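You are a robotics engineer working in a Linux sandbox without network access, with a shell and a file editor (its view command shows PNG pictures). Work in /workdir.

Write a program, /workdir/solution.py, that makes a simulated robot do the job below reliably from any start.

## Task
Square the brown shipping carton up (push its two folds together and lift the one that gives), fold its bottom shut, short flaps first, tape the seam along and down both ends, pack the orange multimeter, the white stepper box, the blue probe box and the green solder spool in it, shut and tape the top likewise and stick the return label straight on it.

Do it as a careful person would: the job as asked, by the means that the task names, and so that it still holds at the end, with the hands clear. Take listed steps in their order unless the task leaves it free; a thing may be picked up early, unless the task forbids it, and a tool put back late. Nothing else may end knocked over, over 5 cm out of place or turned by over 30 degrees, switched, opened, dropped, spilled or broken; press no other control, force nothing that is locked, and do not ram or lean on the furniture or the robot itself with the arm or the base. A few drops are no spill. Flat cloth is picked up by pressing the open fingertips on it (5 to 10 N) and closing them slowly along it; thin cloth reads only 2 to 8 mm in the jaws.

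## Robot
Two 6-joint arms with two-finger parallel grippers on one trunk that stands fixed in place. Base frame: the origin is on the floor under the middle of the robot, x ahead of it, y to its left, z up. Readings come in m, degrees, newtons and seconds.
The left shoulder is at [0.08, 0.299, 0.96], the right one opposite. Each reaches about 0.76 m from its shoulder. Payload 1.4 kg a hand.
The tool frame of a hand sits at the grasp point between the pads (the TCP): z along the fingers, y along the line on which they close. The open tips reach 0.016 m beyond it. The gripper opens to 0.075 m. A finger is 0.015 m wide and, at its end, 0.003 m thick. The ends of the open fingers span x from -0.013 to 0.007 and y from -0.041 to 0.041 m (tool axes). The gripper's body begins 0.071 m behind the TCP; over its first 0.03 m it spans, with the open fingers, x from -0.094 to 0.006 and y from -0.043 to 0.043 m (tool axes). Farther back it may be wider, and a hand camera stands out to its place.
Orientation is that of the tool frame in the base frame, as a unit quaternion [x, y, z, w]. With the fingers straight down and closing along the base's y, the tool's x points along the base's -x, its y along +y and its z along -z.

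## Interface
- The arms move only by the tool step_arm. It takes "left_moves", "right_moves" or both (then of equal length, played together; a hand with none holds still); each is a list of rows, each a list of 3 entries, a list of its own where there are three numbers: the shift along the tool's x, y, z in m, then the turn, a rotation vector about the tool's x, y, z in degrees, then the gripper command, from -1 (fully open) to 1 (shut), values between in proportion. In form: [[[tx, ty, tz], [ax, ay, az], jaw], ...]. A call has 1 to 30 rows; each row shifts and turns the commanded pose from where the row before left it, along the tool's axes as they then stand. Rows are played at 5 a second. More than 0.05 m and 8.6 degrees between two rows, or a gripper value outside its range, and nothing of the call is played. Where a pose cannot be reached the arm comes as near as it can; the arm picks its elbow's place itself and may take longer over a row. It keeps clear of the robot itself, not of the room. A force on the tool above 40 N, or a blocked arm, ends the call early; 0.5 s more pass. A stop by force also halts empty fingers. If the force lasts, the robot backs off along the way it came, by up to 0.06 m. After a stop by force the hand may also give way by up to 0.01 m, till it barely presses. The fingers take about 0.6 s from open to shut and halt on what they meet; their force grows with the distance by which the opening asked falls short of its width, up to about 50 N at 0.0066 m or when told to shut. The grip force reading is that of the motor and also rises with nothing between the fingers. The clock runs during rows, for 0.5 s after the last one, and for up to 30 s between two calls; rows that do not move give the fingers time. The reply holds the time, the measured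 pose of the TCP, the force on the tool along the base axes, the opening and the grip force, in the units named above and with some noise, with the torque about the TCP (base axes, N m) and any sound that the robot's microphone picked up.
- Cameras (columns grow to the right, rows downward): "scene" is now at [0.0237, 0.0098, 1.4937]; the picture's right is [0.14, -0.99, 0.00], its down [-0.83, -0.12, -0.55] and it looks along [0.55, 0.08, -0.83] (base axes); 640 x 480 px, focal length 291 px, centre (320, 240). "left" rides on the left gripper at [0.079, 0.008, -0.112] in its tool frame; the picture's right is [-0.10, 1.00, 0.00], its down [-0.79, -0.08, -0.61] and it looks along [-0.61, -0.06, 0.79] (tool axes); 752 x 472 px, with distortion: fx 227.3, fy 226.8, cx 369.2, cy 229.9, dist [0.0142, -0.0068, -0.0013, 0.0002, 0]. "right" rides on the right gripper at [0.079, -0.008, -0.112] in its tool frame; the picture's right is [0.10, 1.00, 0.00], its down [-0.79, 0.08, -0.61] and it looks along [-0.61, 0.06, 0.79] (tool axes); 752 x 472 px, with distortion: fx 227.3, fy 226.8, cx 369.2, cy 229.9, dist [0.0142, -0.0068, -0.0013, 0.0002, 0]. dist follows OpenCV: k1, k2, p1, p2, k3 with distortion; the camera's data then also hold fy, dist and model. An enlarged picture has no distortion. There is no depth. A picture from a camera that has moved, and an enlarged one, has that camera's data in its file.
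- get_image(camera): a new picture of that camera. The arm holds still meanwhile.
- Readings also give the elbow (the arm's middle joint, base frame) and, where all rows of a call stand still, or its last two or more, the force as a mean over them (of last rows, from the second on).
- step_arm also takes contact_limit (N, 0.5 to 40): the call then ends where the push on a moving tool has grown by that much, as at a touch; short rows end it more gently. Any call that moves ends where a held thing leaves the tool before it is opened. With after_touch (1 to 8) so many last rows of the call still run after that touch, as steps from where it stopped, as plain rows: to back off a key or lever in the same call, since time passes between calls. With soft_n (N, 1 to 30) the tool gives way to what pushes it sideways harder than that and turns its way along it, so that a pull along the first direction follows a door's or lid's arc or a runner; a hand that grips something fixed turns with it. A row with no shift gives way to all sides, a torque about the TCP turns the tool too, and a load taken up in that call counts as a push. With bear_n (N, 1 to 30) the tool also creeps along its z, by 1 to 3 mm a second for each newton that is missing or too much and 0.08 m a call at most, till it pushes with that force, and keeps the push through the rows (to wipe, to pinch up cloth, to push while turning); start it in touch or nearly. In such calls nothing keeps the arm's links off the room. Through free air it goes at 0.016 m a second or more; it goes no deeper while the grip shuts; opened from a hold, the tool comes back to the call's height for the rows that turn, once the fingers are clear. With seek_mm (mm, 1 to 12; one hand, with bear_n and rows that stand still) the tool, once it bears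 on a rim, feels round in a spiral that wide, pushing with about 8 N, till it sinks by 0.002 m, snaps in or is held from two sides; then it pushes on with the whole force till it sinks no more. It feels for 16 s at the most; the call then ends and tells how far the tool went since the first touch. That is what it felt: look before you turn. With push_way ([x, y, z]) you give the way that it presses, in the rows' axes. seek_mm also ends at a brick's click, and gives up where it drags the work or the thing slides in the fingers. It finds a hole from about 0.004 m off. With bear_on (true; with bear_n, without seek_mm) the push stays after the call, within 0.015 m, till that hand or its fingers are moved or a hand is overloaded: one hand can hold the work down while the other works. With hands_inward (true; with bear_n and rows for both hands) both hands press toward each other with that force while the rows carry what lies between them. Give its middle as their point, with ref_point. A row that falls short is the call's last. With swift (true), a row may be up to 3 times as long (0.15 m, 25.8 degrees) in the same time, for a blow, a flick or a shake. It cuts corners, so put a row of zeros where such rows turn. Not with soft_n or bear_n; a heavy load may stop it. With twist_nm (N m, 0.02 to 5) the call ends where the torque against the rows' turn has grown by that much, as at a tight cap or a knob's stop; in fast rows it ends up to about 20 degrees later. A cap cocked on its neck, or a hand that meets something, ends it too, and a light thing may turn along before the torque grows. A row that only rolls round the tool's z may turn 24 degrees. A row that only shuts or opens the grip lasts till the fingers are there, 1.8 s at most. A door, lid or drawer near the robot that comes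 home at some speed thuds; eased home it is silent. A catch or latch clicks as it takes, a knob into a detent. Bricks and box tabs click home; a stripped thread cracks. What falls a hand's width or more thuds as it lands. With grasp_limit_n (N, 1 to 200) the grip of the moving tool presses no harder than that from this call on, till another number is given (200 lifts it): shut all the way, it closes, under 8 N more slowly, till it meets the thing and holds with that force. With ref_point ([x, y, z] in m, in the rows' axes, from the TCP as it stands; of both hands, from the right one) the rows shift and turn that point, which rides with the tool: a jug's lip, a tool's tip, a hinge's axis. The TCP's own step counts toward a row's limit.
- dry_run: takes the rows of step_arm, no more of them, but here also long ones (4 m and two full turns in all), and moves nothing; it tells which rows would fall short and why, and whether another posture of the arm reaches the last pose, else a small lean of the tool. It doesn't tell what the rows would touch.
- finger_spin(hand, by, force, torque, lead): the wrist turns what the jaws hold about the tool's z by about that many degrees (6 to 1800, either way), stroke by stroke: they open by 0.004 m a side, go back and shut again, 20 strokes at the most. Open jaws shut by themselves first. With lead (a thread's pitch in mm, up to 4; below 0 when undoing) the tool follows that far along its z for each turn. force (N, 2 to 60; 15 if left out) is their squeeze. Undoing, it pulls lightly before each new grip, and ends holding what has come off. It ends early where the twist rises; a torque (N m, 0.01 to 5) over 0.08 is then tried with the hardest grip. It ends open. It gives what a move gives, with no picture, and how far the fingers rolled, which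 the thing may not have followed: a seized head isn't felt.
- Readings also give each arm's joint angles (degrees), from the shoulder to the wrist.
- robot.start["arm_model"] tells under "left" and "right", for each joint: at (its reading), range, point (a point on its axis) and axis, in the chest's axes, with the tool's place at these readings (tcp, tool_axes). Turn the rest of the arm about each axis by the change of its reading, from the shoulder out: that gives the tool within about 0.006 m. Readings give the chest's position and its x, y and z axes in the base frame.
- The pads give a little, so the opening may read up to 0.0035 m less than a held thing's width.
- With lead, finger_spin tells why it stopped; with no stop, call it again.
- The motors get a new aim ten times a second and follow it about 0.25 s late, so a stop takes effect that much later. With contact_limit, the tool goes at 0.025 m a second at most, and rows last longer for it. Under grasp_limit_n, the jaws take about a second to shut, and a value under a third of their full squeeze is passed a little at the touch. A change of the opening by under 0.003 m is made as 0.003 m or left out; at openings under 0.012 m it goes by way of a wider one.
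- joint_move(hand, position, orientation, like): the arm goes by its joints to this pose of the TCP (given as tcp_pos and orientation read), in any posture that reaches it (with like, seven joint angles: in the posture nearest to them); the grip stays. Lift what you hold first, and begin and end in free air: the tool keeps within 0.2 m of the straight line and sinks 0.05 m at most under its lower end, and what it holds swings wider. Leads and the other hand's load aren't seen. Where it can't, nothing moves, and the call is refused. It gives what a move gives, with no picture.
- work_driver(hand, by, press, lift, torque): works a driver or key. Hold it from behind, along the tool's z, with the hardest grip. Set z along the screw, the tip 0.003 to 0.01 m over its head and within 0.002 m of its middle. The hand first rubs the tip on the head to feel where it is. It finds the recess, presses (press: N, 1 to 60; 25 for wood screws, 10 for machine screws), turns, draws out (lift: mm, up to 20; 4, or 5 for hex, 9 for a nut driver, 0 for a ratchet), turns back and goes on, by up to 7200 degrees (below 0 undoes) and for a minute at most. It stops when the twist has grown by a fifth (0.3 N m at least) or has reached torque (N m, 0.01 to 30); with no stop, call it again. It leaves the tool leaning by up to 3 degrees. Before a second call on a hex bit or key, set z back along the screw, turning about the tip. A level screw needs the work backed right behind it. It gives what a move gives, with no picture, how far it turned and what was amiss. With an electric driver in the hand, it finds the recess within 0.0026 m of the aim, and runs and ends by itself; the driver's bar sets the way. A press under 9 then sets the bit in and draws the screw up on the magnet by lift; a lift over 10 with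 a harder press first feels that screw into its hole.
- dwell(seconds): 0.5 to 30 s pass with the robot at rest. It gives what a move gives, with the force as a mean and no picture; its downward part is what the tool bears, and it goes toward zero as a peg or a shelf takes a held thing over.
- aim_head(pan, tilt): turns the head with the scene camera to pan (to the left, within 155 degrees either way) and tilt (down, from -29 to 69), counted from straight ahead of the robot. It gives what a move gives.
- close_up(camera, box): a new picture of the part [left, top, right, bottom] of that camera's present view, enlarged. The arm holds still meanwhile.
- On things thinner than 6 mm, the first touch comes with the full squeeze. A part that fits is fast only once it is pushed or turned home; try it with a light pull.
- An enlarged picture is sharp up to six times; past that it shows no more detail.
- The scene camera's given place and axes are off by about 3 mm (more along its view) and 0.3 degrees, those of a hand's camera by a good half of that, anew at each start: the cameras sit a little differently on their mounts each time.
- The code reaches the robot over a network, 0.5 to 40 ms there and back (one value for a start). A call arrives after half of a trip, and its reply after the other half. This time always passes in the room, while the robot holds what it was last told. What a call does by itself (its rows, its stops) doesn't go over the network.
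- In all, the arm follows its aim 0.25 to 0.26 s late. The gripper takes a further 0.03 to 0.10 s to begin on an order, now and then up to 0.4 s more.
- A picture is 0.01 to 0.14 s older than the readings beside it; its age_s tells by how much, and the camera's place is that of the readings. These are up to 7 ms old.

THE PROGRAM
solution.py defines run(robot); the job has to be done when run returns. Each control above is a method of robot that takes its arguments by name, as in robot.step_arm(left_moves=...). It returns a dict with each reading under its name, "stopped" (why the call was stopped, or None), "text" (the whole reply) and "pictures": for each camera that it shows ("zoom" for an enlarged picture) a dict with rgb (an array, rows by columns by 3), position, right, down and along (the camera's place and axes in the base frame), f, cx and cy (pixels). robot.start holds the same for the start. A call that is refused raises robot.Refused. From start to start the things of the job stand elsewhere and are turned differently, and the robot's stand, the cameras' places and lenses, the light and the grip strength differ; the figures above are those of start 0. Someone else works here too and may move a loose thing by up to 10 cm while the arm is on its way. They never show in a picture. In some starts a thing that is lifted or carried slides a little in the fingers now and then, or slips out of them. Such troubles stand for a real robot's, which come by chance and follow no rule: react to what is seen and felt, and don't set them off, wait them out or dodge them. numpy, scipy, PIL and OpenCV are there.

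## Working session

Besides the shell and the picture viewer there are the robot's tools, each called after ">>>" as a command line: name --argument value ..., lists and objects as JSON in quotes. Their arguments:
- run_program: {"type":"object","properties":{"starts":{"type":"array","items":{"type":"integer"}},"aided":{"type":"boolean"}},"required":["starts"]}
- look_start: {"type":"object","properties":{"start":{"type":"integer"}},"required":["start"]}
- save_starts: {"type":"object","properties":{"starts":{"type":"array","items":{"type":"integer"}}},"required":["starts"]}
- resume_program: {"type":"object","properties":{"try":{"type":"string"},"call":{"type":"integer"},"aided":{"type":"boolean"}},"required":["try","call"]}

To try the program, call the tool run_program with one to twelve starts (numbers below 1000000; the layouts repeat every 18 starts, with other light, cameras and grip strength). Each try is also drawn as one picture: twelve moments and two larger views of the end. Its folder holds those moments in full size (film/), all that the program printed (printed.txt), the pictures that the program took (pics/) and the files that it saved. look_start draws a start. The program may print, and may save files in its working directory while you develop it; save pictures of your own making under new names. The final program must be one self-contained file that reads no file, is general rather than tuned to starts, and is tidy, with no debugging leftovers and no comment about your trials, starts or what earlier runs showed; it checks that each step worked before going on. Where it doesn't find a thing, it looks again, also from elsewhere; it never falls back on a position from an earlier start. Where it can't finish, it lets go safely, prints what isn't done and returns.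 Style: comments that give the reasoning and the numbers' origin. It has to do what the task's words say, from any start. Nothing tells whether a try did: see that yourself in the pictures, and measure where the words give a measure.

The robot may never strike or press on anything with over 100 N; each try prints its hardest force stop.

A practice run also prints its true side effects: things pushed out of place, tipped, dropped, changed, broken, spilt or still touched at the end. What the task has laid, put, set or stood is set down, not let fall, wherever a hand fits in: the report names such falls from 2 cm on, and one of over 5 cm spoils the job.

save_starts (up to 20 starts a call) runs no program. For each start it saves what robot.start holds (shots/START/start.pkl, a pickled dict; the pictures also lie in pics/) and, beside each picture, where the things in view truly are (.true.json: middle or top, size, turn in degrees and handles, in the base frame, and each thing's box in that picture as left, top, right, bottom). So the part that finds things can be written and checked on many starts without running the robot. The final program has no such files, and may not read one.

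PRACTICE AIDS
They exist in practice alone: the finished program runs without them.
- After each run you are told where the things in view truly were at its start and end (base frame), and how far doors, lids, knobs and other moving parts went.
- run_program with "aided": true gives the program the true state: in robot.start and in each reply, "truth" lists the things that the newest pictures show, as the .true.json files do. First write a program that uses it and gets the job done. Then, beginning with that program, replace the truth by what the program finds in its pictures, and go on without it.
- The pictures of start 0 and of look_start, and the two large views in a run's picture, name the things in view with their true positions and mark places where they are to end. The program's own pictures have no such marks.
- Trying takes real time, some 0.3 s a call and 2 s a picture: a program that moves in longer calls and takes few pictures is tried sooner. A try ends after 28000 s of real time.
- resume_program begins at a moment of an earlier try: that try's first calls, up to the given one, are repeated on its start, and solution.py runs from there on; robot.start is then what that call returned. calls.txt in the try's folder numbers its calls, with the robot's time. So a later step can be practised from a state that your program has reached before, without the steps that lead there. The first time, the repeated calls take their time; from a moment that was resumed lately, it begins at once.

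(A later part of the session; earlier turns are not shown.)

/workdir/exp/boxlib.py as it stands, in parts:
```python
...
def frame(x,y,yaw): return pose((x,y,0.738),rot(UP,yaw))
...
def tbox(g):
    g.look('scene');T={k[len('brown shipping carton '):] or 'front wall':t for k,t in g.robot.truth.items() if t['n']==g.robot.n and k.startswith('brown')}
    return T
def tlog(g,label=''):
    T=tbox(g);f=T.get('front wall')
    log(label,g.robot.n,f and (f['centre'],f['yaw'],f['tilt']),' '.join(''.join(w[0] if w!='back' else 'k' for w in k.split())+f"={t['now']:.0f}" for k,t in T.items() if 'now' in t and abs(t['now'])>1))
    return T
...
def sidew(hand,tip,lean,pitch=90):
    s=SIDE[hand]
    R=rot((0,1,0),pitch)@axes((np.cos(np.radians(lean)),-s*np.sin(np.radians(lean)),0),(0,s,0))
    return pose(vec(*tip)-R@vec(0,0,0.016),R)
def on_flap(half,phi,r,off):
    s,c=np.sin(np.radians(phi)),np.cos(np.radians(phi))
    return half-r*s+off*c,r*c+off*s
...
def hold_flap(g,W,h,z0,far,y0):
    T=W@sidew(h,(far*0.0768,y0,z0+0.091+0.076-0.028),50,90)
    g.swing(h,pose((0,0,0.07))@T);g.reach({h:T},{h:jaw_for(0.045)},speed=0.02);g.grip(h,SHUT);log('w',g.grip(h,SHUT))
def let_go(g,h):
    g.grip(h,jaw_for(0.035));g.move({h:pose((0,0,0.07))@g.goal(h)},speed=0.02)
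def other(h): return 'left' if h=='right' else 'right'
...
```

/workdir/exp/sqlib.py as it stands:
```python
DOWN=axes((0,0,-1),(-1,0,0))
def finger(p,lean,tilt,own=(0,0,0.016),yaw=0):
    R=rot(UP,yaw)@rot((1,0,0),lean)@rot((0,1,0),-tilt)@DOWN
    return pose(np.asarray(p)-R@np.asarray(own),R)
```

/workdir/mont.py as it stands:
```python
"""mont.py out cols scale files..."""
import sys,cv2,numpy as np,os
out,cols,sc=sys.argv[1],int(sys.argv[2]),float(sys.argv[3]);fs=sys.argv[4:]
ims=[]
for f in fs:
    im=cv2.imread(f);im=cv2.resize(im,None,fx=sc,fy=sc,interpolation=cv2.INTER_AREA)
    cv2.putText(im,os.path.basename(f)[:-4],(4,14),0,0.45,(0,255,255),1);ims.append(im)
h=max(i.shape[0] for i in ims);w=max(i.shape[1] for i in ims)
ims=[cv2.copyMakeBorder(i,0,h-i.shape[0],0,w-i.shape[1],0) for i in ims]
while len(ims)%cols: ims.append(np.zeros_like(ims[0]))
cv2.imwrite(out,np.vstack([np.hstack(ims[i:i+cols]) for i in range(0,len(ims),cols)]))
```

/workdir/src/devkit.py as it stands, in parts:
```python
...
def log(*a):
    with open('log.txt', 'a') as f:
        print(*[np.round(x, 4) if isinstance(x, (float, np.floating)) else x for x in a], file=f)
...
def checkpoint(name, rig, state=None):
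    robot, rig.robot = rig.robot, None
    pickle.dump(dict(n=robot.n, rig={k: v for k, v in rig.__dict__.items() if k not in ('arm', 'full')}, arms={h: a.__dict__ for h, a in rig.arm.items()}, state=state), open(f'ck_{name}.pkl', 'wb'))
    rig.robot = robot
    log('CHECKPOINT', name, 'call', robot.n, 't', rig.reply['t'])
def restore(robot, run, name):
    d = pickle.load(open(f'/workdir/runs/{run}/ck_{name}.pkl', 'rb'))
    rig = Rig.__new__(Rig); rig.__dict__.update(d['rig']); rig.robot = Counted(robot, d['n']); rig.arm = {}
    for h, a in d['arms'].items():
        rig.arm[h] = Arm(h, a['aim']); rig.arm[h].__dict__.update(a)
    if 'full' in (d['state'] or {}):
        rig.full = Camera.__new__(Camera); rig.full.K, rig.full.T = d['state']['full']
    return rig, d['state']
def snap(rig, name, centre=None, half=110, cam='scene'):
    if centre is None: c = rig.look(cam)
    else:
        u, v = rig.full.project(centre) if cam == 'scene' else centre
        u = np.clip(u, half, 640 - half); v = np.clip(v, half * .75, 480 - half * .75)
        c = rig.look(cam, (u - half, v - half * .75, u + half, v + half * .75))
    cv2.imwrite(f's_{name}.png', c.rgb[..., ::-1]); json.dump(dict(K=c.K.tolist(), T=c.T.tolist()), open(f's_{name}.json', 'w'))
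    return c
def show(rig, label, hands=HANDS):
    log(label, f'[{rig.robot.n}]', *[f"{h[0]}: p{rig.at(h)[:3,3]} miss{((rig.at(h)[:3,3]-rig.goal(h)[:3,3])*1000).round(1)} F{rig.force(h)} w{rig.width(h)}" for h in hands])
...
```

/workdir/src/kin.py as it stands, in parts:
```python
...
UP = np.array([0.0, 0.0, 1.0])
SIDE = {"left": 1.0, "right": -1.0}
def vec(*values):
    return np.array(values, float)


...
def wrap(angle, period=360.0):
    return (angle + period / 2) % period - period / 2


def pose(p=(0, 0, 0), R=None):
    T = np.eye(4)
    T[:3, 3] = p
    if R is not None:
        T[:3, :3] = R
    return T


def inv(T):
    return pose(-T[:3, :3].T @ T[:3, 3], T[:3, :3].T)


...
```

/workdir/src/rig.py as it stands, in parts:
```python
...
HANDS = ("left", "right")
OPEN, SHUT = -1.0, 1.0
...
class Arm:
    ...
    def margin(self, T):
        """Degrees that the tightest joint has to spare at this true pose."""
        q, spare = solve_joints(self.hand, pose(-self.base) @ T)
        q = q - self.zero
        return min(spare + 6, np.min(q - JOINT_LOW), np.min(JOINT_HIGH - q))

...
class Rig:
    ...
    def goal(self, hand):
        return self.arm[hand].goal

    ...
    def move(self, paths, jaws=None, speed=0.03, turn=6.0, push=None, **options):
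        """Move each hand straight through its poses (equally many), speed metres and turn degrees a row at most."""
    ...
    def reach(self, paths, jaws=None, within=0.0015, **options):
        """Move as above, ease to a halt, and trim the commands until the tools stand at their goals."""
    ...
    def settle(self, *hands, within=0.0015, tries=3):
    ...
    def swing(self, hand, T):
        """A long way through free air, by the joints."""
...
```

```bash
cd /workdir; cat exp/e13.py exp/e15.py exp/e17.py exp/gunlib.py exp/e11.py exp/e12.py; cat exp/e4.py; cat build.py last.sh; cat src/body.py
```

```text
def run(robot):
    g,st=restore(robot,'008_start0','cal')
    Cc=vec(0.47,0.0,0.80);Z=vec(0,0,0)
    wr=0.013;x=0.482
    ol=(0.005,-0.003,0.016);orr=(0.005,wr/2+0.003,0.016)
    L=lambda y,z,ll=30: finger((x,y,z+0.003),-ll,30,ol)
    R=lambda y,z: finger((x,y,z),30,30,orr)
    g.arm['right'].push_at=vec(*orr)
    g.swing('left',L(0.25,0.85));g.swing('right',R(-0.145,0.85))
    yl,yr,zr=0.234,-0.1335,0.738+0.0095
    g.reach({'left':L(yl+0.012,0.755),'right':R(yr-0.01,zr+0.02)},{'left':SHUT,'right':jaw_for(wr)})
    g.reach({'left':L(yl+0.008,0.742),'right':R(yr-0.008,zr+0.004)})
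    g.move({'left':[L(yl+0.008,0.738)]*3,'right':[R(yr-0.008,zr)]*3},push={'left':vec(0,0,-2),'right':vec(0,0,-2)})
    g.move({'left':L(yl,0.738),'right':R(yr,zr)},speed=0.003,push={'left':vec(0,-3,-2),'right':vec(0,3,-2)})
    for F,z in ((8,0),(8,0.012),(12,0.012),(15,0.012),(17,0.012)):
        ok=g.move({'left':[L(yl,0.738)]*4,'right':[R(yr,zr+z)]*4},push={'left':vec(0,-F,-6),'right':vec(0,F,0 if z else -2)})
        if F<15: continue
        g.look('scene')
        if g.robot.truth['brown shipping carton left wall']['now']>5: break
    angles(g)
    yl=apply(g.at('left'),ol)[1]-0.001;B=yl-0.2085
    log('yl',yl,apply(g.at('right'),orr))
    def stage(a,F,B,Lp=None,r=0.15,down=0,ld=-6):
        s,c=np.sin(np.radians(a)),np.cos(np.radians(a))
        p={'right':[R(B-r*c,0.7415+r*s)]*2}
        if Lp is not None: p['left']=[Lp]*2
        d=unit((0,0.22+0.15*c,-0.15*s))
        g.move(p,push={'left':vec(0,-F*d[1]*0.7,ld),'right':F*d-down*UP},speed=0.008)
        g.look('scene');T=g.robot.truth;C=T['brown shipping carton']
        log(a,g.robot.n,'l',apply(g.at('left'),ol),'r',apply(g.at('right'),orr),T.get('brown shipping carton left wall',{}).get('now'),C['centre'],C['yaw'],C['tilt'])
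    for a,F in ((12,16),(20,13),(30,9),(45,7),(60,5),(75,4),(90,4)): stage(a,F,B,L(yl,0.738))
    snap(g,'1',Cc,130)
    checkpoint('sq90',g,st)
    stage(90,3,B,L(yl+0.003,0.738),ld=0);stage(90,3,B,L(yl+0.002,0.75),ld=0)
    stage(90,3,B-0.11,L(yl-0.11,0.75),ld=0);snap(g,'2',Cc,130);B-=0.11
    stage(92,2,B,down=5)
    g.move({'left':[L(yl-0.09,0.77),L(0.22,0.87,30)]},push={'left':Z});g.look('scene');angles(g)
    for a in (105,120,135,145): stage(a,2,B,down=4)
    snap(g,'4',Cc,130)
    for a in (130,115,100,85,70): stage(a,0,B)
    snap(g,'5',Cc,130)
    g.robot.dwell(seconds=20);g.look('scene');angles(g)
    checkpoint('sq',g,st)
def run(robot):
    g,st=restore(robot,'028_start0','sq')
    g.move({'right':pose((0,-0.03,0.08))@g.goal('right')});g.swing('left',parked('left'))
    raise_up(g,frame(0.496,0.016,1),frame(0.43,0.03,0),0.122)
    g.swing('right',parked('right'))
    snap(g,'z',vec(0.45,0,0.85),130)
    checkpoint('up',g,st)
def run(robot):
    g,st=restore(robot,'032_start0','up')
    W=frame(0.430,0.0275,0)
    hold_flap(g,W,'right',0.076,1,-0.035)
    fold_one(g,W,'left',0.076,1,-0.008)
    W=frame(0.430,0.017,0)
    hold_flap(g,W,'left',0.076,-1,0.035);let_go(g,'right')
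    fold_one(g,W,'right',0.076,-1,0)
    let_go(g,'left')
    snap(g,f'{g.robot.n}',W[:3,3]+0.15*UP,130);tlog(g)
    checkpoint('short',g,st)
ROLLER=vec(0.229,-0.033,0)
COM=vec(0.11,0.01,0)
def grasp(tau,u,side,w=-0.005):
    t=np.radians(tau)
    return pose((u,0,w),axes((np.sin(t),0,-np.cos(t)),(side,0,0)))
def gun_at(p,d,psi):
    s,c=np.sin(np.radians(psi)),np.cos(np.radians(psi))
    u=-UP*c+d*s;v=-d*c-UP*s;R=np.column_stack([u,v,np.cross(u,v)])
    return pose(p-R@ROLLER,R)
def raised(T,h): return pose((0,0,h))@T
def take(g,G,gr,W):
    T=G@gr;a=g.arm['right']
    g.swing('right',raised(T,0.09));g.reach({'right':raised(T,0.04)},{'right':jaw_for(0.048)});g.reach({'right':T})
    g.grip('right',SHUT);g.grip('right',SHUT);show(g,'gripped',['right'])
    a.weight,a.weight_at=W,apply(inv(gr),COM)
    g.move({'right':raised(T,0.04)},speed=0.008)
def put(g,G,gr):
    T=G@gr;a=g.arm['right']
    g.reach({'right':raised(T,0.03)},speed=0.02);g.reach({'right':raised(T,0.002)},speed=0.008)
    a.weight=0;g.move({'right':[T]*3})
    g.grip('right',jaw_for(0.048));g.move({'right':raised(T,0.09)})
def run(robot):
    g,st=restore(robot,'008_start0','cal')
    G=pose((0.4247,-0.288,0.769),rot(UP,10))
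    A=grasp(0,0.02,-1);B=grasp(15,0.04,1);W=4.0
    take(g,G,A,W)
    lags=[]
    for dz,t in ((0.06,0),(0.03,0),(0.06,6),(0.06,-6)):
        g.move({'right':[raised(G@A@pose(R=rot((0,1,0),t)),dz)]*5});show(g,'w',['right']);log('   lag',g.lag('right').round(2),g.arm['right'].bend.round(2),g.arm['right'].heading.round(1))
    g.look('scene');angles(g);log(g.robot.truth['blue tape gun'])
    G2=pose((0.36,-0.38,0.769),rot(UP,62))
    log(g.arm['right'].margin(G2@A),g.arm['right'].margin(G2@B))
    g.move({'right':raised(G2@A,0.06)},speed=0.02)
    put(g,G2,A);snap(g,'1',vec(0.45,-0.28,0.78),110);angles(g)
    take(g,G2,B,W);g.move({'right':raised(G2@B,0.2)})
    d=rot(UP,105)@vec(1,0,0)
    T=gun_at(vec(0.50,-0.08,0.80),d,0)@B;log(g.arm['right'].margin(T))
    g.move({'right':[raised(T,0.08)]},speed=0.02);g.reach({'right':T});show(g,'over',['right']);log('   lag',g.lag('right').round(2),g.arm['right'].bend.round(2))
    snap(g,'2',vec(0.48,-0.08,0.88),110);angles(g);log(g.robot.truth['blue tape gun']);log(g.at('right')@inv(B))
    checkpoint('gun',g,dict(full=(g.full.K,g.full.T)))
def run(robot):
    g,st=restore(robot,'021_start0','gun')
    B=grasp(15,0.04,1);a=g.arm['right'];a.push_at=apply(inv(B),ROLLER)
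    d=rot(UP,100)@vec(1,0,0);p0=vec(0.49,-0.11,0.7645);Z=vec(0,0,0)
    T=lambda s,h,psi: gun_at(p0+s*d+h*UP,d,psi)@B
    def rep(n,pic=True):
        r=apply(g.at('right')@inv(B),ROLLER);log(n,f'[{g.robot.n}] roller s={(r-p0)@d:.4f} h={r[2]-p0[2]:.4f} F',g.force('right'),'lag',g.lag('right').round(1))
        if pic: snap(g,n,r+vec(0,-0.02,0.01),45)
    Lh=lambda z:tool((0.44,0.2,z),(0.3,-0.2,-1))
    g.swing('left',Lh(0.85));g.reach({'left':Lh(0.755)},{'left':SHUT});g.move({'left':[Lh(0.746)]*3},push={'left':vec(0,0,-12)})
    g.reach({'right':T(0,0.01,0)});rep('00')
    g.move({'right':[T(0,0,0)]*4},push={'right':vec(0,0,-5)},speed=0.004);rep('01')
    g.move({'right':[T(0.04,0,0)]},speed=0.006);rep('02')
    g.move({'right':[T(0.10,0,0)]},speed=0.006);rep('03')
    g.move({'right':[T(0.10,0,0)]*2},push={'right':Z});g.move({'right':[T(0.14,0.03,0)]},speed=0.006);rep('04')
    g.move({'right':[T(0.17,0.0,0)]},speed=0.006);g.move({'right':[T(0.17,0,0)]*2},push={'right':vec(0,0,-5)});rep('05')
    g.move({'right':[T(0.20,0.0,30)]},speed=0.008);rep('06')
    g.move({'right':[T(0.21,0.0,42)]},push={'right':Z},speed=0.008);rep('07')
    g.move({'right':[T(0.23,0.015,50)]},speed=0.008);rep('08')
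    g.move({'right':[T(0.25,0.035,60)]},speed=0.008);rep('09')
    g.move({'right':[T(0.26,0.07,30)]},speed=0.008);rep('10',False)
    snap(g,'11',vec(0.47,0.02,0.76),90);angles(g)
    log(g.reply['text'])
def run(robot):
    g=Rig(Counted(robot))
    for h in HANDS: g.swing(h,parked(h))
    g.reply=g.robot.aim_head(pan=0,tilt=52)
    g.full=g.look('scene')
    tiles=[]
    for p in ((0.62,0.36,0.78),(0.62,0.05,0.8),(0.62,-0.3,0.78)):
        u,v=g.full.project(p);w=0.42*g.full.K[0,0]
        tiles.append(g.look('scene',(u-w,v-w*.75,u+w,v+w*.75)))
    shots=survey(g)
    t=time.time()
    log(calibrate(g,tiles,shots),time.time()-t)
    g.full.T=g.full.T@g.head_mount
    for h in HANDS: log(h,g.arm[h].zero,g.arm[h].base,g.arm[h].mount[:3,3],rotvec(g.arm[h].mount[:3,:3]))
    log(g.head_mount[:3,3],rotvec(g.head_mount[:3,:3]))
    pickle.dump(dict(tiles=[(c.rgb,c.K,c.T) for c in tiles],shots=[dict(s,cam=(s['cam'].rgb,s['cam'].K,s['cam'].T)) for s in shots]),open('survey.pkl','wb'))
    full=g.full; g.full=None
    checkpoint('cal',g,dict(full=(full.K,full.T)))
    rng=np.random.default_rng(0)
    D=axes((0.2,0,-1),(-1,0,0))
    g.swing('right',pose((0.35,-0.2,0.9),D))
    for i in range(8):
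        T=pose(vec(0.4,-0.1,0.88)+rng.uniform(-0.07,0.07,3),D@Rotation.from_rotvec(rng.uniform(-.2,.2,3)).as_matrix())
        g.move({'right':T});show(g,'move',['right'])
        for k in range(2): g.settle('right',tries=1);show(g,'   settle',['right'])
    # touch the table
    for x,y in ((0.33,-0.12),(0.62,-0.14)):
        g.move({'right':[pose((0.33,-0.12,0.85),D),pose((x,y,0.85),D if x<0.5 else axes((0.6,0,-1),(-1,0,0)))]},{'right':SHUT})
        R=g.goal('right')[:3,:3]
        g.move({'right':pose((x,y,0.765),R)});g.settle('right')
        for z in (0.76,0.756,0.752,0.748,0.744,0.74):
            g.move({'right':[pose((x,y,z),R)]*3});show(g,f'z {z} tip {apply(g.at("right"),(0,0,0.016))[2]:.4f}',['right'])
        g.move({'right':pose((x,y,0.85),R)})
"""Concatenate src parts into solution.py:  python3 build.py part1 part2 ..."""
import sys,re,os
parts=sys.argv[1:]
names=[os.path.basename(f)[:-3] for f in os.listdir('src') if f.endswith('.py')]
out=[]
for p in parts:
    f=p if p.endswith('.py') else f'src/{p}.py'
    t=open(f).read()
    t=re.sub(r'^from (%s) import .*\n'%'|'.join(names),'',t,flags=re.M)
    out.append(t.strip('\n'))
open('solution.py','w').write('\n\n\n'.join(out)+'\n')
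compile(open('solution.py').read(),'solution.py','exec')
#!/bin/bash
# show the log of the last run and make a montage of its snaps
d=$(ls -d /workdir/runs/* | tail -1); echo $d; cat $d/log.txt; tail -5 $d/printed.txt
cd /workdir; rm -f pics/m.png; f=$(ls -tr $d/s_*.png 2>/dev/null | sort); [ -n "$f" ] && python3 mont.py pics/m.png ${1:-3} ${2:-0.7} $f
from rig import *

# One finger's outline in the tool frame, measured in side views of the hand: x, z and the thickness there.
FINGER = np.array([(0.005, 0.016, 0.003), (-0.008, 0.016, 0.003), (-0.03, -0.008, 0.008), (-0.06, -0.04, 0.018), (-0.095, -0.056, 0.022),
                   (-0.095, -0.071, 0.022), (0.005, -0.071, 0.022), (0.005, -0.053, 0.022), (0.005, -0.005, 0.007), (0.005, 0.016, 0.003)])


def beads(points, radius, gap):
    """Balls (x, y, z, radius) strung along a line of points."""
    points = np.asarray(points, float)
    centres = np.vstack([np.linspace(a, b, 2 + int(np.linalg.norm(b - a) / gap)) for a, b in zip(points, points[1:])])
    return np.column_stack([centres, np.full(len(centres), radius)])


def hand_balls(hand, width):
    """The gripper as balls in the tool frame: fingers, plate, motor and camera."""
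    parts = []
    for side in (1, -1):
        for out in (0, 1):
            parts.append(beads([(x, side * (width / 2 + out * thick), z) for x, z, thick in FINGER], 0.0, 0.012))
    parts.append(beads([(-0.087, -0.036, -0.079), (-0.002, -0.036, -0.079), (-0.002, 0.036, -0.079), (-0.087, 0.036, -0.079), (-0.087, -0.036, -0.079)], 0.008, 0.012))
    parts.append(beads([(-0.044, 0, -0.1), (-0.044, 0, -0.175)], 0.033, 0.02))
    parts.append(beads([(-0.07, 0, -0.098), (-0.082, 0, -0.098)], 0.018, 0.02))
    parts.append(beads([(-0.01, 0, -0.124), (0.07, 0.008 * SIDE[hand], -0.124)], 0.005, 0.012))
    parts.append([(0.081, 0.008 * SIDE[hand], -0.121, 0.016)])
    return np.vstack(parts)


def arm_balls(hand, T, width):
    """The whole arm as balls in the base frame, with the tool at T."""
    frames = links(hand, solve_joints(hand, T)[0])
    own = hand_balls(hand, width)
    own[:, :3] = apply(T, own[:, :3])
    wrist_motor = apply(frames[3], [(WRIST_LINK, 0, 0.04), (WRIST_LINK, 0, 0.07)])
    elbow, wrist = frames[2][:3, 3], frames[3][:3, 3]
    return np.vstack([own, beads(wrist_motor, 0.036, 0.03), beads([apply(frames[2], (0.04, 0, FOREARM_RISE)), wrist], 0.04, 0.03),
                      beads([frames[1][:3, 3], elbow], 0.045, 0.04)])


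class Block:
    """An obstacle: a box, or with rounding an upright cylinder."""

    def __init__(self, name, T, size, rounding=0.0):
        self.name, self.T, self.half, self.rounding = name, T, np.asarray(size, float) / 2, rounding

    def distance(self, balls):
        d = np.abs(apply(inv(self.T), balls[:, :3])) - self.half
        flat = d[:, :2] + self.rounding
        d = np.column_stack([np.linalg.norm(np.maximum(flat, 0), axis=1) + np.minimum(flat.max(1), 0) - self.rounding, d[:, 2]])
        return np.linalg.norm(np.maximum(d, 0), axis=1) + np.minimum(d.max(1), 0) - balls[:, 3]


def clearance(balls, blocks):
    return min((block.distance(balls).min() for block in blocks), default=1.0)
```

View /workdir/start0/pics/000_scene.png

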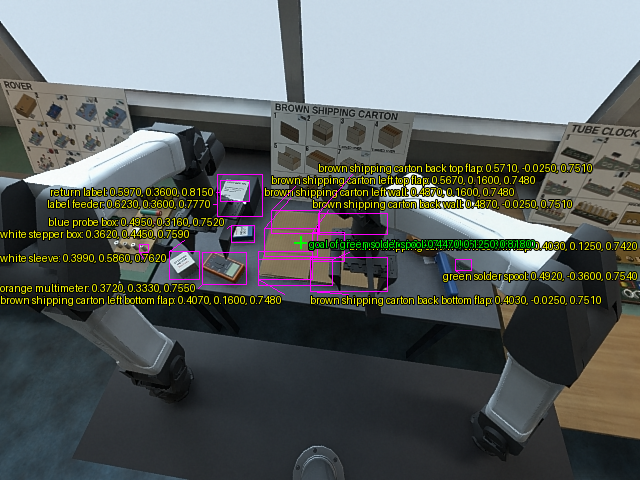

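```bash
cd /workdir; cat > exp/e18.py <<'EOF'
def fold_long2(g,W,z0,seqs,F=5.5):
    def P(h,phi,off=0.008):
        a,z=on_flap(0.075,phi,0.06,np.interp(phi,(0,90),(off,0.004)));return W@sidew(h,(-SIDE[h]*a,SIDE[h]*0.008,z0+0.091+z),50,90)
    f=lambda h,phi:W[:3,:3]@vec(SIDE[h]*np.cos(np.radians(phi)),0,-np.sin(np.radians(phi)))*F*min(1,phi/15)
    log([[round(g.arm[h].margin(P(h,a))) for a in (0,45,90)] for h in HANDS])
    for h in HANDS: g.swing(h,pose((0,SIDE[h]*0.02,0.05))@P(h,0,0.035))
    g.reach({h:P(h,0,0.03) for h in HANDS},{h:SHUT for h in HANDS})
    for seq in seqs:
        g.move({h:[P(h,a) for a in seq] for h in HANDS},speed=0.008,push={h:[f(h,a) for a in seq] for h in HANDS});show(g,seq[-1]);tlog(g)
        if seq[-1] in (30,60,90): snap(g,f'{g.robot.n}',W[:3,3]+0.18*UP,110)
    g.move({h:[P(h,a) for a in (70,50,35)] for h in HANDS},speed=0.015,push={h:vec(0,0,0) for h in HANDS})
    g.move({h:pose((0,SIDE[h]*0.05,0.05))@P(h,20) for h in HANDS});tlog(g,'released')
def run(robot):
    g,st=restore(robot,'035_start0','short')
    W=frame(0.4275,0.0215,0)
    fold_long2(g,W,0.076,((0,7,15),(22,30),(45,),(60,),(75,),(90,),(95,)))
    snap(g,f'{g.robot.n}',W[:3,3]+0.18*UP,110)
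    checkpoint('long',g,st)
EOF
python3 build.py kin rig calib devkit exp/sqlib.py exp/boxlib.py exp/e18.py
```

```text
(no output)
```

>>> resume_program --try "035_start0" --call 223 --aided true

```text
start 0: the program ran to its end; ended at 229 s after 27 calls; force stops 0; side effects: none; picture: runs/036_start0/film.png
truly, at the start (base frame, m): brown shipping carton middle [0.487, 0.125, 0.742], turned -90.0 degrees; orange multimeter middle [0.372, 0.333, 0.755], turned 164.0 degrees; brown shipping carton inside top [0.447, 0.125, 0.818], turned -90.0 degrees; white stepper box middle [0.362, 0.445, 0.759], turned -40.0 degrees; blue probe box middle [0.495, 0.316, 0.752], turned -167.0 degrees; green solder spool middle [0.492, -0.36, 0.754], turned -75.0 degrees; return label middle [0.597, 0.36, 0.815], turned -90.0 degrees; brown shipping carton back bottom flap middle [0.403, -0.025, 0.751], turned to 0.0 degrees (shut 90.0, open 0.0); brown shipping carton left bottom flap middle [0.407, 0.16, 0.748], turned to 0.0 degrees (shut 90.0, open 0.0); brown shipping carton front bottom flap middle [0.403, 0.125, 0.742], turned to 0.0 degrees (shut 90.0, open 0.0); brown shipping carton back wall middle [0.487, -0.025, 0.751], turned to 178.0 degrees (shut 90.0, open 0.0); brown shipping carton left wall middle [0.487, 0.16, 0.748], turned to 2.0 degrees (shut 90.0, open 0.0); brown shipping carton left top flap middle [0.567, 0.16, 0.748], turned to 0.0 degrees (shut 90.0, open 0.0); brown shipping carton back top flap middle [0.571, -0.025, 0.751], turned to 0.0 degrees (shut 90.0, open 0.0); white sleeve middle [0.399, 0.586, 0.762], turned 90.0 degrees; label feeder middle [0.623, 0.36, 0.777], turned -90.0 degrees
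truly, at the end (base frame, m): brown shipping carton middle [0.369, 0.055, 0.861], turned -117.0 degrees; orange multimeter middle [0.372, 0.333, 0.755], turned 164.0 degrees; brown shipping carton inside top [0.438, 0.02, 0.901], turned -117.0 degrees; white stepper box middle [0.362, 0.445, 0.759], turned -40.0 degrees; blue probe box middle [0.495, 0.316, 0.752], turned -167.0 degrees; green solder spool middle [0.492, -0.36, 0.754], turned -75.0 degrees; return label middle [0.597, 0.36, 0.815], turned -90.0 degrees; brown shipping carton back bottom flap middle [0.503, -0.017, 0.945], turned to 2.4 degrees (shut 90.0, open 0.0); brown shipping carton front bottom flap middle [0.373, 0.053, 0.945], turned to 5.8 degrees (shut 90.0, open 0.0); brown shipping carton right bottom flap middle [0.404, -0.048, 0.909], turned to 80.8 degrees (shut 90.0, open 0.0); brown shipping carton left bottom flap middle [0.47, 0.085, 0.911], turned to 77.4 degrees (shut 90.0, open 0.0); brown shipping carton back wall middle [0.504, -0.018, 0.861], turned to 91.5 degrees (shut 90.0, open 0.0); brown shipping carton right wall middle [0.386, -0.081, 0.861], turned to 88.5 degrees (shut 90.0, open 0.0); brown shipping carton left wall middle [0.488, 0.118, 0.861], turned to 88.5 degrees (shut 90.0, open 0.0); brown shipping carton back top flap middle [0.501, -0.016, 0.778], turned to 6.2 degrees (shut 90.0, open 0.0); brown shipping carton front top flap middle [0.367, 0.057, 0.778], turned to -4.8 degrees (shut 90.0, open 0.0)
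truly, parts that move: brown shipping carton back bottom flap turns from 90 (shut) to 0 (open) degrees: 0 at the start, -0.7 to 13.7 on the way, 2.4 at the end; brown shipping carton left bottom flap turns from 90 (shut) to 0 (open) degrees: 0 at the start, 0 to 147.7 on the way, 77.4 at the end; brown shipping carton front bottom flap turns from 90 (shut) to 0 (open) degrees: 0 at the start, -3.9 to 18.5 on the way, 5.8 at the end; brown shipping carton back wall turns from 90 (shut) to 0 (open) degrees: 178 at the start, 87.5 to 178 on the way, 91.5 at the end; brown shipping carton left wall turns from 90 (shut) to 0 (open) degrees: 2 at the start, 2 to 92.5 on the way, 88.5 at the end; brown shipping carton left top flap turns from 90 (shut) to 0 (open) degrees: 0 at the start, 0 to 0 on the way, 0 at the end; brown shipping carton back top flap turns from 90 (shut) to 0 (open) degrees: 0 at the start, -3.2 to 19.5 on the way, 6.2 at the end; brown shipping carton right bottom flap turns from 90 (shut) to 0 (open) degrees: -0 at the start, -0 to 154.7 on the way, 80.8 at the end
```

```bash
cd /workdir; ./last.sh 2 0.8
```

```text
/workdir/runs/036_start0
[[47, 45, 45], [29, 43, 44]]
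15 [230] l: p[0.3599 0.0449 0.9728] miss[-1.1  3.1 -2.4] F[-12.8   2.6  -1.4] w0.0 r: p[ 0.4945 -0.0022  0.9757] miss[ 0.4 -3.4  0.6] F[16.5  0.6  3.8] w0.0
 231 ([0.351, 0.029, 0.861], -96.0, 90) fbf=12 rbf=81 lbf=78 rw=90 kbf=11 lw=90 kw=90
30 [232] l: p[0.3627 0.0452 0.9714] miss[-14.1   3.4   0.8] F[-14.8   4.2   1.5] w0.0 r: p[ 0.4913 -0.0043  0.9743] miss[13.  -5.6  3.7] F[16.1  0.4  4.1] w0.0
 233 ([0.352, 0.029, 0.861], -96.0, 90) fbf=13 rbf=81 lbf=78 rw=90 kbf=13 lw=90 kw=90
45 [235] l: p[0.3689 0.0444 0.9699] miss[-21.7   2.7   8. ] F[-16.9   5.2   7.6] w0.0 r: p[ 0.4946 -0.0063  0.9747] miss[30.3 -7.5 12.8] F[16.7 -1.   6. ] w0.0
 236 ([0.356, 0.028, 0.861], -97.0, 90) fbf=15 rbf=81 lbf=78 rw=90 kbf=13 lw=90 kw=90 ftf=-2 ktf=2
60 [237] l: p[0.3739 0.0435 0.9683] miss[-27.9   1.7  18.4] F[-15.9   7.2  13.8] w0.0 r: p[ 0.4983 -0.0066  0.9748] miss[45.1 -7.8 24.9] F[16.4 -1.   8.5] w0.0
 238 ([0.359, 0.028, 0.861], -97.0, 90) fbf=16 rbf=81 lbf=78 rw=90 kbf=12 lw=90 kw=90 ftf=-4 ktf=4
75 [240] l: p[0.3773 0.042  0.9648] miss[-32.    0.3  29.5] F[-9.6  7.5 23.2] w0.0 r: p[ 0.5014 -0.007   0.9741] miss[55.6 -8.2 38.8] F[15.  -1.8 10.9] w0.0
 241 ([0.363, 0.027, 0.861], -97.0, 90) fbf=17 rbf=82 lbf=79 rw=90 kbf=13 lw=90 kw=90 ftf=-7 ktf=7
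90 [242] l: p[0.3874 0.0363 0.9535] miss[-25.1  -5.4  34.2] F[-8.4  5.6 22.3] w0.0 r: p[ 0.5159 -0.0089  0.9701] miss[ 73.4 -10.2  50.8] F[ 9.9 -3.  12.2] w0.0
 243 ([0.378, 0.025, 0.858], -97.0, 90) fbf=18 rbf=82 lbf=79 rw=90 kbf=14 lw=90 kw=90 ftf=-18 ktf=19
95 [245] l: p[0.3888 0.0357 0.951 ] miss[-23.8  -6.   36.9] F[-8.4  5.9 24.8] w0.0 r: p[ 0.5165 -0.0085  0.9681] miss[74.2 -9.7 54.1] F[ 6.2 -5.7 17.1] w0.0
 246 ([0.379, 0.025, 0.858], -97.0, 90) fbf=18 rbf=82 lbf=80 rw=90 kbf=14 lw=90 kw=90 ftf=-19 ktf=20
released 249 ([0.369, 0.055, 0.861], -117.0, 90) fbf=6 rbf=81 lbf=77 rw=88 kbf=2 lw=88 kw=92 ftf=-5 ktf=6
CHECKPOINT long call 250 t 229.0
```

View /workdir/pics/m.png

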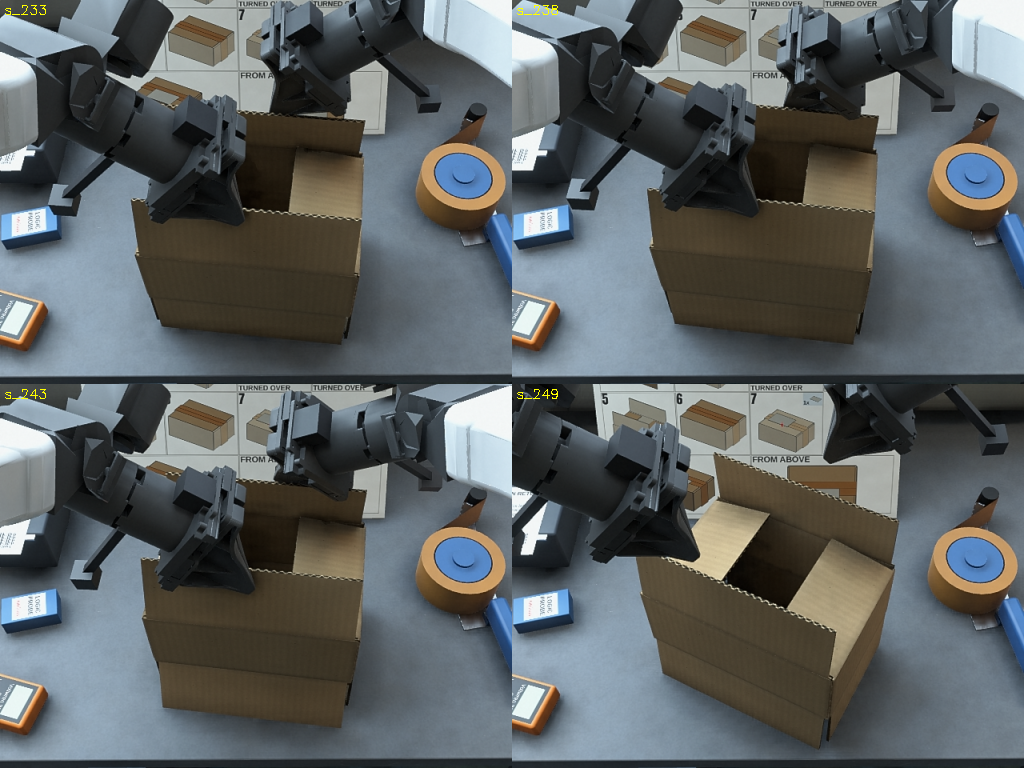

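```bash
cd /workdir; cat runs/035_start0/log.txt | cut -c1-150 | head -42; cat > exp/e19.py <<'EOF'
def run(robot):
    g,st=restore(robot,'035_start0','short')
    W=frame(0.4275,0.0215,0);z0=0.076
    def P(h,phi,off=0.004):
        a,z=on_flap(0.11,phi,0.058,off);return W@sidew(h,(0,SIDE[h]*a,z0+0.087+z),np.interp(phi,(90,170),(35,25)),88)
    f=lambda h,phi:W[:3,:3]@vec(0,-SIDE[h]*np.cos(np.radians(phi)),-np.sin(np.radians(phi)))*0.055*max(0,phi-80)
    for h in HANDS: g.swing(h,pose((0,0,0.04))@P(h,70))
    g.reach({h:P(h,70) for h in HANDS},{h:SHUT for h in HANDS})
    for top,wait in ((120,0),(120,0),(120,25),(135,0)):
        seq=np.linspace(80,top,4)
        g.move({h:[P(h,a) for a in seq] for h in HANDS},speed=0.008,push={h:[f(h,a) for a in seq] for h in HANDS});show(g,top);tlog(g)
        if wait: g.robot.dwell(seconds=wait);tlog(g)
        seq=np.linspace(top,65,4)
        g.move({h:[P(h,a) for a in seq] for h in HANDS},speed=0.012,push={h:[f(h,a) for a in seq] for h in HANDS});tlog(g,'released')
EOF
python3 build.py kin rig calib devkit exp/sqlib.py exp/boxlib.py exp/e19.py
```

```text
w 0.0025
15 [168] l: p[0.4801 0.1258 0.98  ] miss[ 2.  -3.6  2.7] F[-6.9  6.8 -1.6] w0.0
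 169 ([0.355, 0.039, 0.861], -90.0, 90) kw=98 lbf=17 rw=82 lw=82
30 [170] l: p[0.479  0.1096 0.9755] miss[ 0.9 -3.8  2.5] F[-6.1  5.5  0.9] w0.0
 171 ([0.355, 0.039, 0.861], -90.0, 90) fbf=-1 kw=98 lbf=28 rw=82 lw=82
45 [172] l: p[0.478  0.0958 0.9664] miss[-0.1 -3.3  1.7] F[0.5 3.4 5.1] w0.0
 173 ([0.355, 0.036, 0.862], -90.0, 90) fbf=-2 kw=97 lbf=41 rw=83 lw=83
75 [174] l: p[0.4759 0.0794 0.9495] miss[10.5  0.2 11. ] F[9.6 0.1 7.1] w0.0
 175 ([0.354, 0.033, 0.861], -91.0, 90) fbf=-4 kw=95 lbf=59 rw=85 lw=85
90 [176] l: p[0.4741 0.0742 0.9395] miss[18.2 -0.7 17.1] F[8.8 0.  7.6] w0.0
 177 ([0.352, 0.029, 0.861], -91.0, 90) fbf=-3 kw=94 lbf=68 rw=86 lw=86
120 [178] l: p[0.4481 0.0798 0.8858] miss[ 5.   1.2 -4.6] F[-0.4  0.4  4.4] w0.0
 179 ([0.348, 0.026, 0.861], -90.0, 90) fbf=-1 kw=93 lbf=119 rw=87 lw=87 ktf=-3
135 [180] l: p[0.4441 0.0923 0.8711] miss[ 1.1  5.8 -5.2] F[-1.5 -2.3  4.6] w0.0
 181 ([0.349, 0.026, 0.861], -91.0, 90) fbf=-1 kw=93 lbf=137 rw=87 lw=87 ktf=-3
145 [182] l: p[0.439  0.1018 0.8605] miss[-4.   7.9 -7.7] F[ 0.2 -3.8  4.3] w0.0
 183 ([0.349, 0.032, 0.861], -91.0, 90) fbf=-1 kw=95 lbf=148 lw=85 ktf=-3
released 187 ([0.35, 0.027, 0.861], -91.0, 90) fbf=-1 kw=93 lbf=77 rw=87 lw=87
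w 0.0025
15 [200] r: p[ 0.3833 -0.0896  0.9756] miss[ 1.4  3.3 -1.7] F[-8.6 -7.5 -3.7] w0.0
 201 ([0.352, 0.024, 0.862], -90.0, 90) rbf=10 kw=92 lbf=77 rw=88 lw=88
30 [202] r: p[ 0.3825 -0.0818  0.9682] miss[ 0.6 -4.9 -4.8] F[-7.4 -9.3 -1.8] w0.0
 203 ([0.353, 0.024, 0.862], -90.0, 90) rbf=16 kw=88 lbf=77 rw=92 lw=92
45 [204] r: p[ 0.3819 -0.0691  0.9596] miss[ 0.  -6.6 -5.1] F[-0.5 -6.   3.6] w0.0
 205 ([0.353, 0.024, 0.861], -90.0, 90) rbf=31 kw=88 lbf=77 rw=92 lw=92
75 [206] r: p[ 0.3823 -0.0477  0.9373] miss[-12.3  -5.   -1.2] F[-9.1 -6.2  3.6] w0.0
 207 ([0.353, 0.024, 0.861], -90.0, 90) rbf=64 kw=88 lbf=77 rw=92 lw=92
90 [208] r: p[ 0.3856 -0.0433  0.9186] miss[-18.6  -4.8  -3.9] F[-10.3  -3.5   2.5] w0.0
 209 ([0.355, 0.024, 0.862], -90.0, 90) rbf=91 kw=88 lbf=77 rw=92 lw=92 ftf=-1
120 [210] r: p[ 0.4147 -0.0428  0.8878] miss[-2.3 -0.7 -2.5] F[0.6 2.3 6.3] w0.0
 211 ([0.357, 0.025, 0.861], -90.0, 90) rbf=124 kw=93 lbf=77 rw=87 lw=87 ftf=-1
135 [212] r: p[ 0.4164 -0.0533  0.8731] miss[-0.6 -3.4 -3.2] F[0.1 2.5 5. ] w0.0
 213 ([0.357, 0.025, 0.861], -90.0, 90) rbf=144 kw=93 lbf=77 rw=87 lw=87
145 [214] r: p[ 0.4171 -0.0612  0.8655] miss[ 0.1 -3.9 -2.7] F[-1.6  3.1  5.1] w0.0
 215 ([0.356, 0.025, 0.861], -90.0, 90) rbf=155 kw=93 lbf=77 rw=87 lw=87
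released 219 ([0.356, 0.025, 0.861], -90.0, 90) rbf=81 kw=93 lbf=77 rw=87 lw=87
 223 ([0.356, 0.025, 0.861], -90.0, 90) rbf=81 kw=93 lbf=77 rw=87 lw=87
CHECKPOINT short call 223 t 210.2
```

>>> resume_program --try "035_start0" --call 223 --aided true

```text
start 0: the program ran to its end; ended at 260 s after 24 calls; force stops 0; side effects: none; picture: runs/037_start0/film.png
truly, at the start (base frame, m): brown shipping carton middle [0.487, 0.125, 0.742], turned -90.0 degrees; orange multimeter middle [0.372, 0.333, 0.755], turned 164.0 degrees; brown shipping carton inside top [0.447, 0.125, 0.818], turned -90.0 degrees; white stepper box middle [0.362, 0.445, 0.759], turned -40.0 degrees; blue probe box middle [0.495, 0.316, 0.752], turned -167.0 degrees; green solder spool middle [0.492, -0.36, 0.754], turned -75.0 degrees; return label middle [0.597, 0.36, 0.815], turned -90.0 degrees; brown shipping carton back bottom flap middle [0.403, -0.025, 0.751], turned to 0.0 degrees (shut 90.0, open 0.0); brown shipping carton left bottom flap middle [0.407, 0.16, 0.748], turned to 0.0 degrees (shut 90.0, open 0.0); brown shipping carton front bottom flap middle [0.403, 0.125, 0.742], turned to 0.0 degrees (shut 90.0, open 0.0); brown shipping carton back wall middle [0.487, -0.025, 0.751], turned to 178.0 degrees (shut 90.0, open 0.0); brown shipping carton left wall middle [0.487, 0.16, 0.748], turned to 2.0 degrees (shut 90.0, open 0.0); brown shipping carton left top flap middle [0.567, 0.16, 0.748], turned to 0.0 degrees (shut 90.0, open 0.0); brown shipping carton back top flap middle [0.571, -0.025, 0.751], turned to 0.0 degrees (shut 90.0, open 0.0); white sleeve middle [0.399, 0.586, 0.762], turned 90.0 degrees; label feeder middle [0.623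, 0.36, 0.777], turned -90.0 degrees
truly, at the end (base frame, m): brown shipping carton middle [0.356, 0.025, 0.861], turned -90.0 degrees; orange multimeter middle [0.372, 0.333, 0.755], turned 164.0 degrees; brown shipping carton inside top [0.433, 0.025, 0.901], turned -90.0 degrees; white stepper box middle [0.362, 0.445, 0.759], turned -40.0 degrees; blue probe box middle [0.495, 0.316, 0.752], turned -167.0 degrees; green solder spool middle [0.492, -0.36, 0.754], turned -75.0 degrees; return label middle [0.597, 0.36, 0.815], turned -90.0 degrees; brown shipping carton right bottom flap middle [0.434, -0.052, 0.909], turned to 81.6 degrees (shut 90.0, open 0.0); brown shipping carton left bottom flap middle [0.431, 0.096, 0.911], turned to 77.9 degrees (shut 90.0, open 0.0); brown shipping carton right wall middle [0.432, -0.09, 0.861], turned to 87.4 degrees (shut 90.0, open 0.0); brown shipping carton left wall middle [0.433, 0.133, 0.861], turned to 87.4 degrees (shut 90.0, open 0.0); brown shipping carton front bottom flap middle [0.355, 0.025, 0.945], turned to -0.8 degrees (shut 90.0, open 0.0); brown shipping carton back bottom flap middle [0.509, 0.018, 0.945], turned to 0.1 degrees (shut 90.0, open 0.0); brown shipping carton back wall middle [0.509, 0.018, 0.861], turned to 92.6 degrees (shut 90.0, open 0.0); brown shipping carton right top flap middle [0.432, -0.09, 0.782], turned to -0.0 degrees (shut 90.0, open 0.0); brown shipping carton front top flap middle [0.356, 0.025, 0.778], turned to -0.4 degrees (shut 90.0, open 0.0)
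truly, parts that move: brown shipping carton back bottom flap turns from 90 (shut) to 0 (open) degrees: 0 at the start, 0 to 0.1 on the way, 0.1 at the end; brown shipping carton left bottom flap turns from 90 (shut) to 0 (open) degrees: 0 at the start, 0 to 137.4 on the way, 77.9 at the end; brown shipping carton front bottom flap turns from 90 (shut) to 0 (open) degrees: 0 at the start, -0.8 to 0 on the way, -0.8 at the end; brown shipping carton back wall turns from 90 (shut) to 0 (open) degrees: 178 at the start, 92.6 to 178 on the way, 92.6 at the end; brown shipping carton left wall turns from 90 (shut) to 0 (open) degrees: 2 at the start, 2 to 87.4 on the way, 87.4 at the end; brown shipping carton left top flap turns from 90 (shut) to 0 (open) degrees: 0 at the start, 0 to 0 on the way, -0 at the end; brown shipping carton back top flap turns from 90 (shut) to 0 (open) degrees: 0 at the start, 0 to 0 on the way, 0 at the end; brown shipping carton right bottom flap turns from 90 (shut) to 0 (open) degrees: 81.3 at the start, 81.3 to 142.8 on the way, 81.6 at the end
```

```bash
cd /workdir; ./last.sh 2 0.8
```

```text
/workdir/runs/037_start0
120 [230] l: p[0.4233 0.0888 0.8875] miss[-3.8  1.3 -1.6] F[-0.3  0.1  4.7] w0.0 r: p[ 0.4274 -0.0447  0.8875] miss[ 0.4 -0.1 -1.6] F[1.7 0.4 4.8] w0.0
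 231 ([0.356, 0.025, 0.861], -90.0, 90) rbf=126 lbf=121 rw=87 lw=87 kw=93
released 233 ([0.356, 0.025, 0.861], -90.0, 90) rbf=81 lbf=77 rw=87 lw=87 kw=93
120 [234] l: p[0.4243 0.0886 0.8872] miss[-2.7  1.  -2. ] F[ 0.4 -0.1  5. ] w0.0 r: p[ 0.4265 -0.0451  0.8873] miss[-0.5 -0.5 -1.8] F[ 1.  -0.1  4.9] w0.0
 235 ([0.356, 0.025, 0.861], -90.0, 90) rbf=126 lbf=121 rw=87 lw=87 kw=93
released 237 ([0.356, 0.025, 0.861], -90.0, 90) rbf=81 lbf=77 rw=87 lw=87 kw=93
120 [238] l: p[0.4244 0.0891 0.8869] miss[-2.6  1.6 -2.3] F[ 0.2 -0.3  4.2] w0.0 r: p[ 0.428  -0.0452  0.889 ] miss[ 1.  -0.6 -0.1] F[1.5 0.5 4.8] w0.0
 239 ([0.356, 0.025, 0.861], -90.0, 90) rbf=125 lbf=121 rw=87 lw=87 kw=93
 241 ([0.356, 0.025, 0.861], -90.0, 90) rbf=128 lbf=124 rw=87 lw=87 kw=93
released 243 ([0.356, 0.025, 0.861], -90.0, 90) rbf=81 lbf=77 rw=87 lw=87 kw=93
135 [244] l: p[0.4232 0.0994 0.8757] miss[-3.8  3.9 -1.1] F[-0.9 -2.8  5.3] w0.0 r: p[ 0.4265 -0.0544  0.8739] miss[-0.6 -1.9 -2.9] F[-0.5  2.   5.1] w0.0
 245 ([0.356, 0.025, 0.861], -90.0, 90) rbf=143 lbf=137 rw=87 lw=87 kw=93
released 247 ([0.356, 0.025, 0.861], -90.0, 90) rbf=82 lbf=78 rw=87 lw=87 kw=93
```

```bash
cd /workdir; cat >> exp/boxlib.py <<'EOF'
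def true_box(g):
    """standing box's frame from the truth, in calibrated coordinates"""
    T=tbox(g);f,k=T['front wall'],T['back wall']
    c=(np.array(f['centre'])+k['centre'])/2;yaw=wrap(f['yaw']+90,180)
    return frame(c[0]-0.005,c[1],yaw)
def over_fold(g,W,h,z0,far,upto=172,F=4.0):
    o=other(h)
    def P(phi,off=0.005):
        a,z=on_flap(0.1115,phi,0.06,off)
        return W@sidew(h,(far*0.0,SIDE[h]*a,z0+0.087+z),np.interp(phi,(90,140,170),(32,22,3)),90)
    f=lambda phi:W[:3,:3]@vec(0,-SIDE[h]*np.cos(np.radians(phi)),-np.sin(np.radians(phi)))*F*np.clip((phi-80)/70,0,1)
    log('margins',[round(g.arm[h].margin(P(a))) for a in (70,120,150,172)])
    g.swing(h,pose((0,0,0.06))@P(70));g.reach({h:P(70)},{h:SHUT})
    for seq in ((90,105,120,135),(150,),(160,),(upto,)):
        g.move({h:[P(a) for a in seq],o:[g.goal(o)]*len(seq)},speed=0.008,push={h:[f(a) for a in seq],o:[-f(a)*vec(1,1,0) for a in seq]});show(g,seq[-1],[h]);tlog(g)
    snap(g,f'{g.robot.n}',W[:3,3]+0.15*UP,130)
    seq=(160,145,120,100,80)
    g.move({h:[P(a) for a in seq],o:[g.goal(o)]*5},speed=0.015,push={h:[f(a) for a in seq],o:[-f(a)*vec(1,1,0) for a in seq]})
    g.move({h:pose((0,SIDE[h]*0.05,0.1))@P(80)});tlog(g,'released')
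def fold_long2(g,W,z0,seqs,F=4.5):
    def P(h,phi,off=0.008):
        a,z=on_flap(0.075,phi,0.06,np.interp(phi,(0,90),(off,0.004)));return W@sidew(h,(-SIDE[h]*a,SIDE[h]*0.008,z0+0.091+z),50,90)
    f=lambda h,phi:W[:3,:3]@vec(SIDE[h]*np.cos(np.radians(phi)),0,-np.sin(np.radians(phi)))*F*min(1,phi/15)
    log([[round(g.arm[h].margin(P(h,a))) for a in (0,45,90)] for h in HANDS])
    for h in HANDS: g.swing(h,pose((0,SIDE[h]*0.02,0.05))@P(h,0,0.035))
    g.reach({h:P(h,0,0.03) for h in HANDS},{h:SHUT for h in HANDS})
    for seq in seqs:
        g.move({h:[P(h,a) for a in seq] for h in HANDS},speed=0.008,push={h:[f(h,a) for a in seq] for h in HANDS});show(g,seq[-1]);T=tlog(g)
        if seq[-1] in (45,90): snap(g,f'{g.robot.n}',W[:3,3]+0.18*UP,110)
        if max(t['now'] for k,t in T.items() if k in ('front bottom flap','back bottom flap'))<seq[-1]-28: return False
    g.move({h:[P(h,a) for a in (70,50,35)] for h in HANDS},speed=0.015,push={h:vec(0,0,0) for h in HANDS})
    g.move({h:pose((0,SIDE[h]*0.05,0.05))@P(h,20) for h in HANDS});tlog(g,'released')
    return True
EOF
cat > exp/e20.py <<'EOF'
def run(robot):
    g,st=restore(robot,'035_start0','short')
    W=true_box(g)
    hold_flap(g,W,'right',0.076,1,-0.035)
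    over_fold(g,W,'left',0.076,1)
    W=true_box(g)
    hold_flap(g,W,'left',0.076,-1,0.035);let_go(g,'right')
    over_fold(g,W,'right',0.076,-1)
    W=true_box(g);W1=frame(0.46,0.02,20);own=inv(W)@g.goal('left')
    g.move({'left':[pose((0,0,0.012))@W@own,pose((0,0,0.012))@W1@own,W1@own]},speed=0.008,turn=3);g.settle('left');tlog(g,'turned')
    let_go(g,'left')
    checkpoint('over',g,st)
    W=true_box(g)
    fold_long2(g,W,0.076,((0,7,15),(22,30),(45,),(60,),(75,),(90,),(95,)))
    snap(g,f'{g.robot.n}',W[:3,3]+0.18*UP,110)
    checkpoint('long',g,st)
EOF
python3 build.py kin rig calib devkit exp/sqlib.py exp/boxlib.py exp/e20.py
```

```text
(no output)
```

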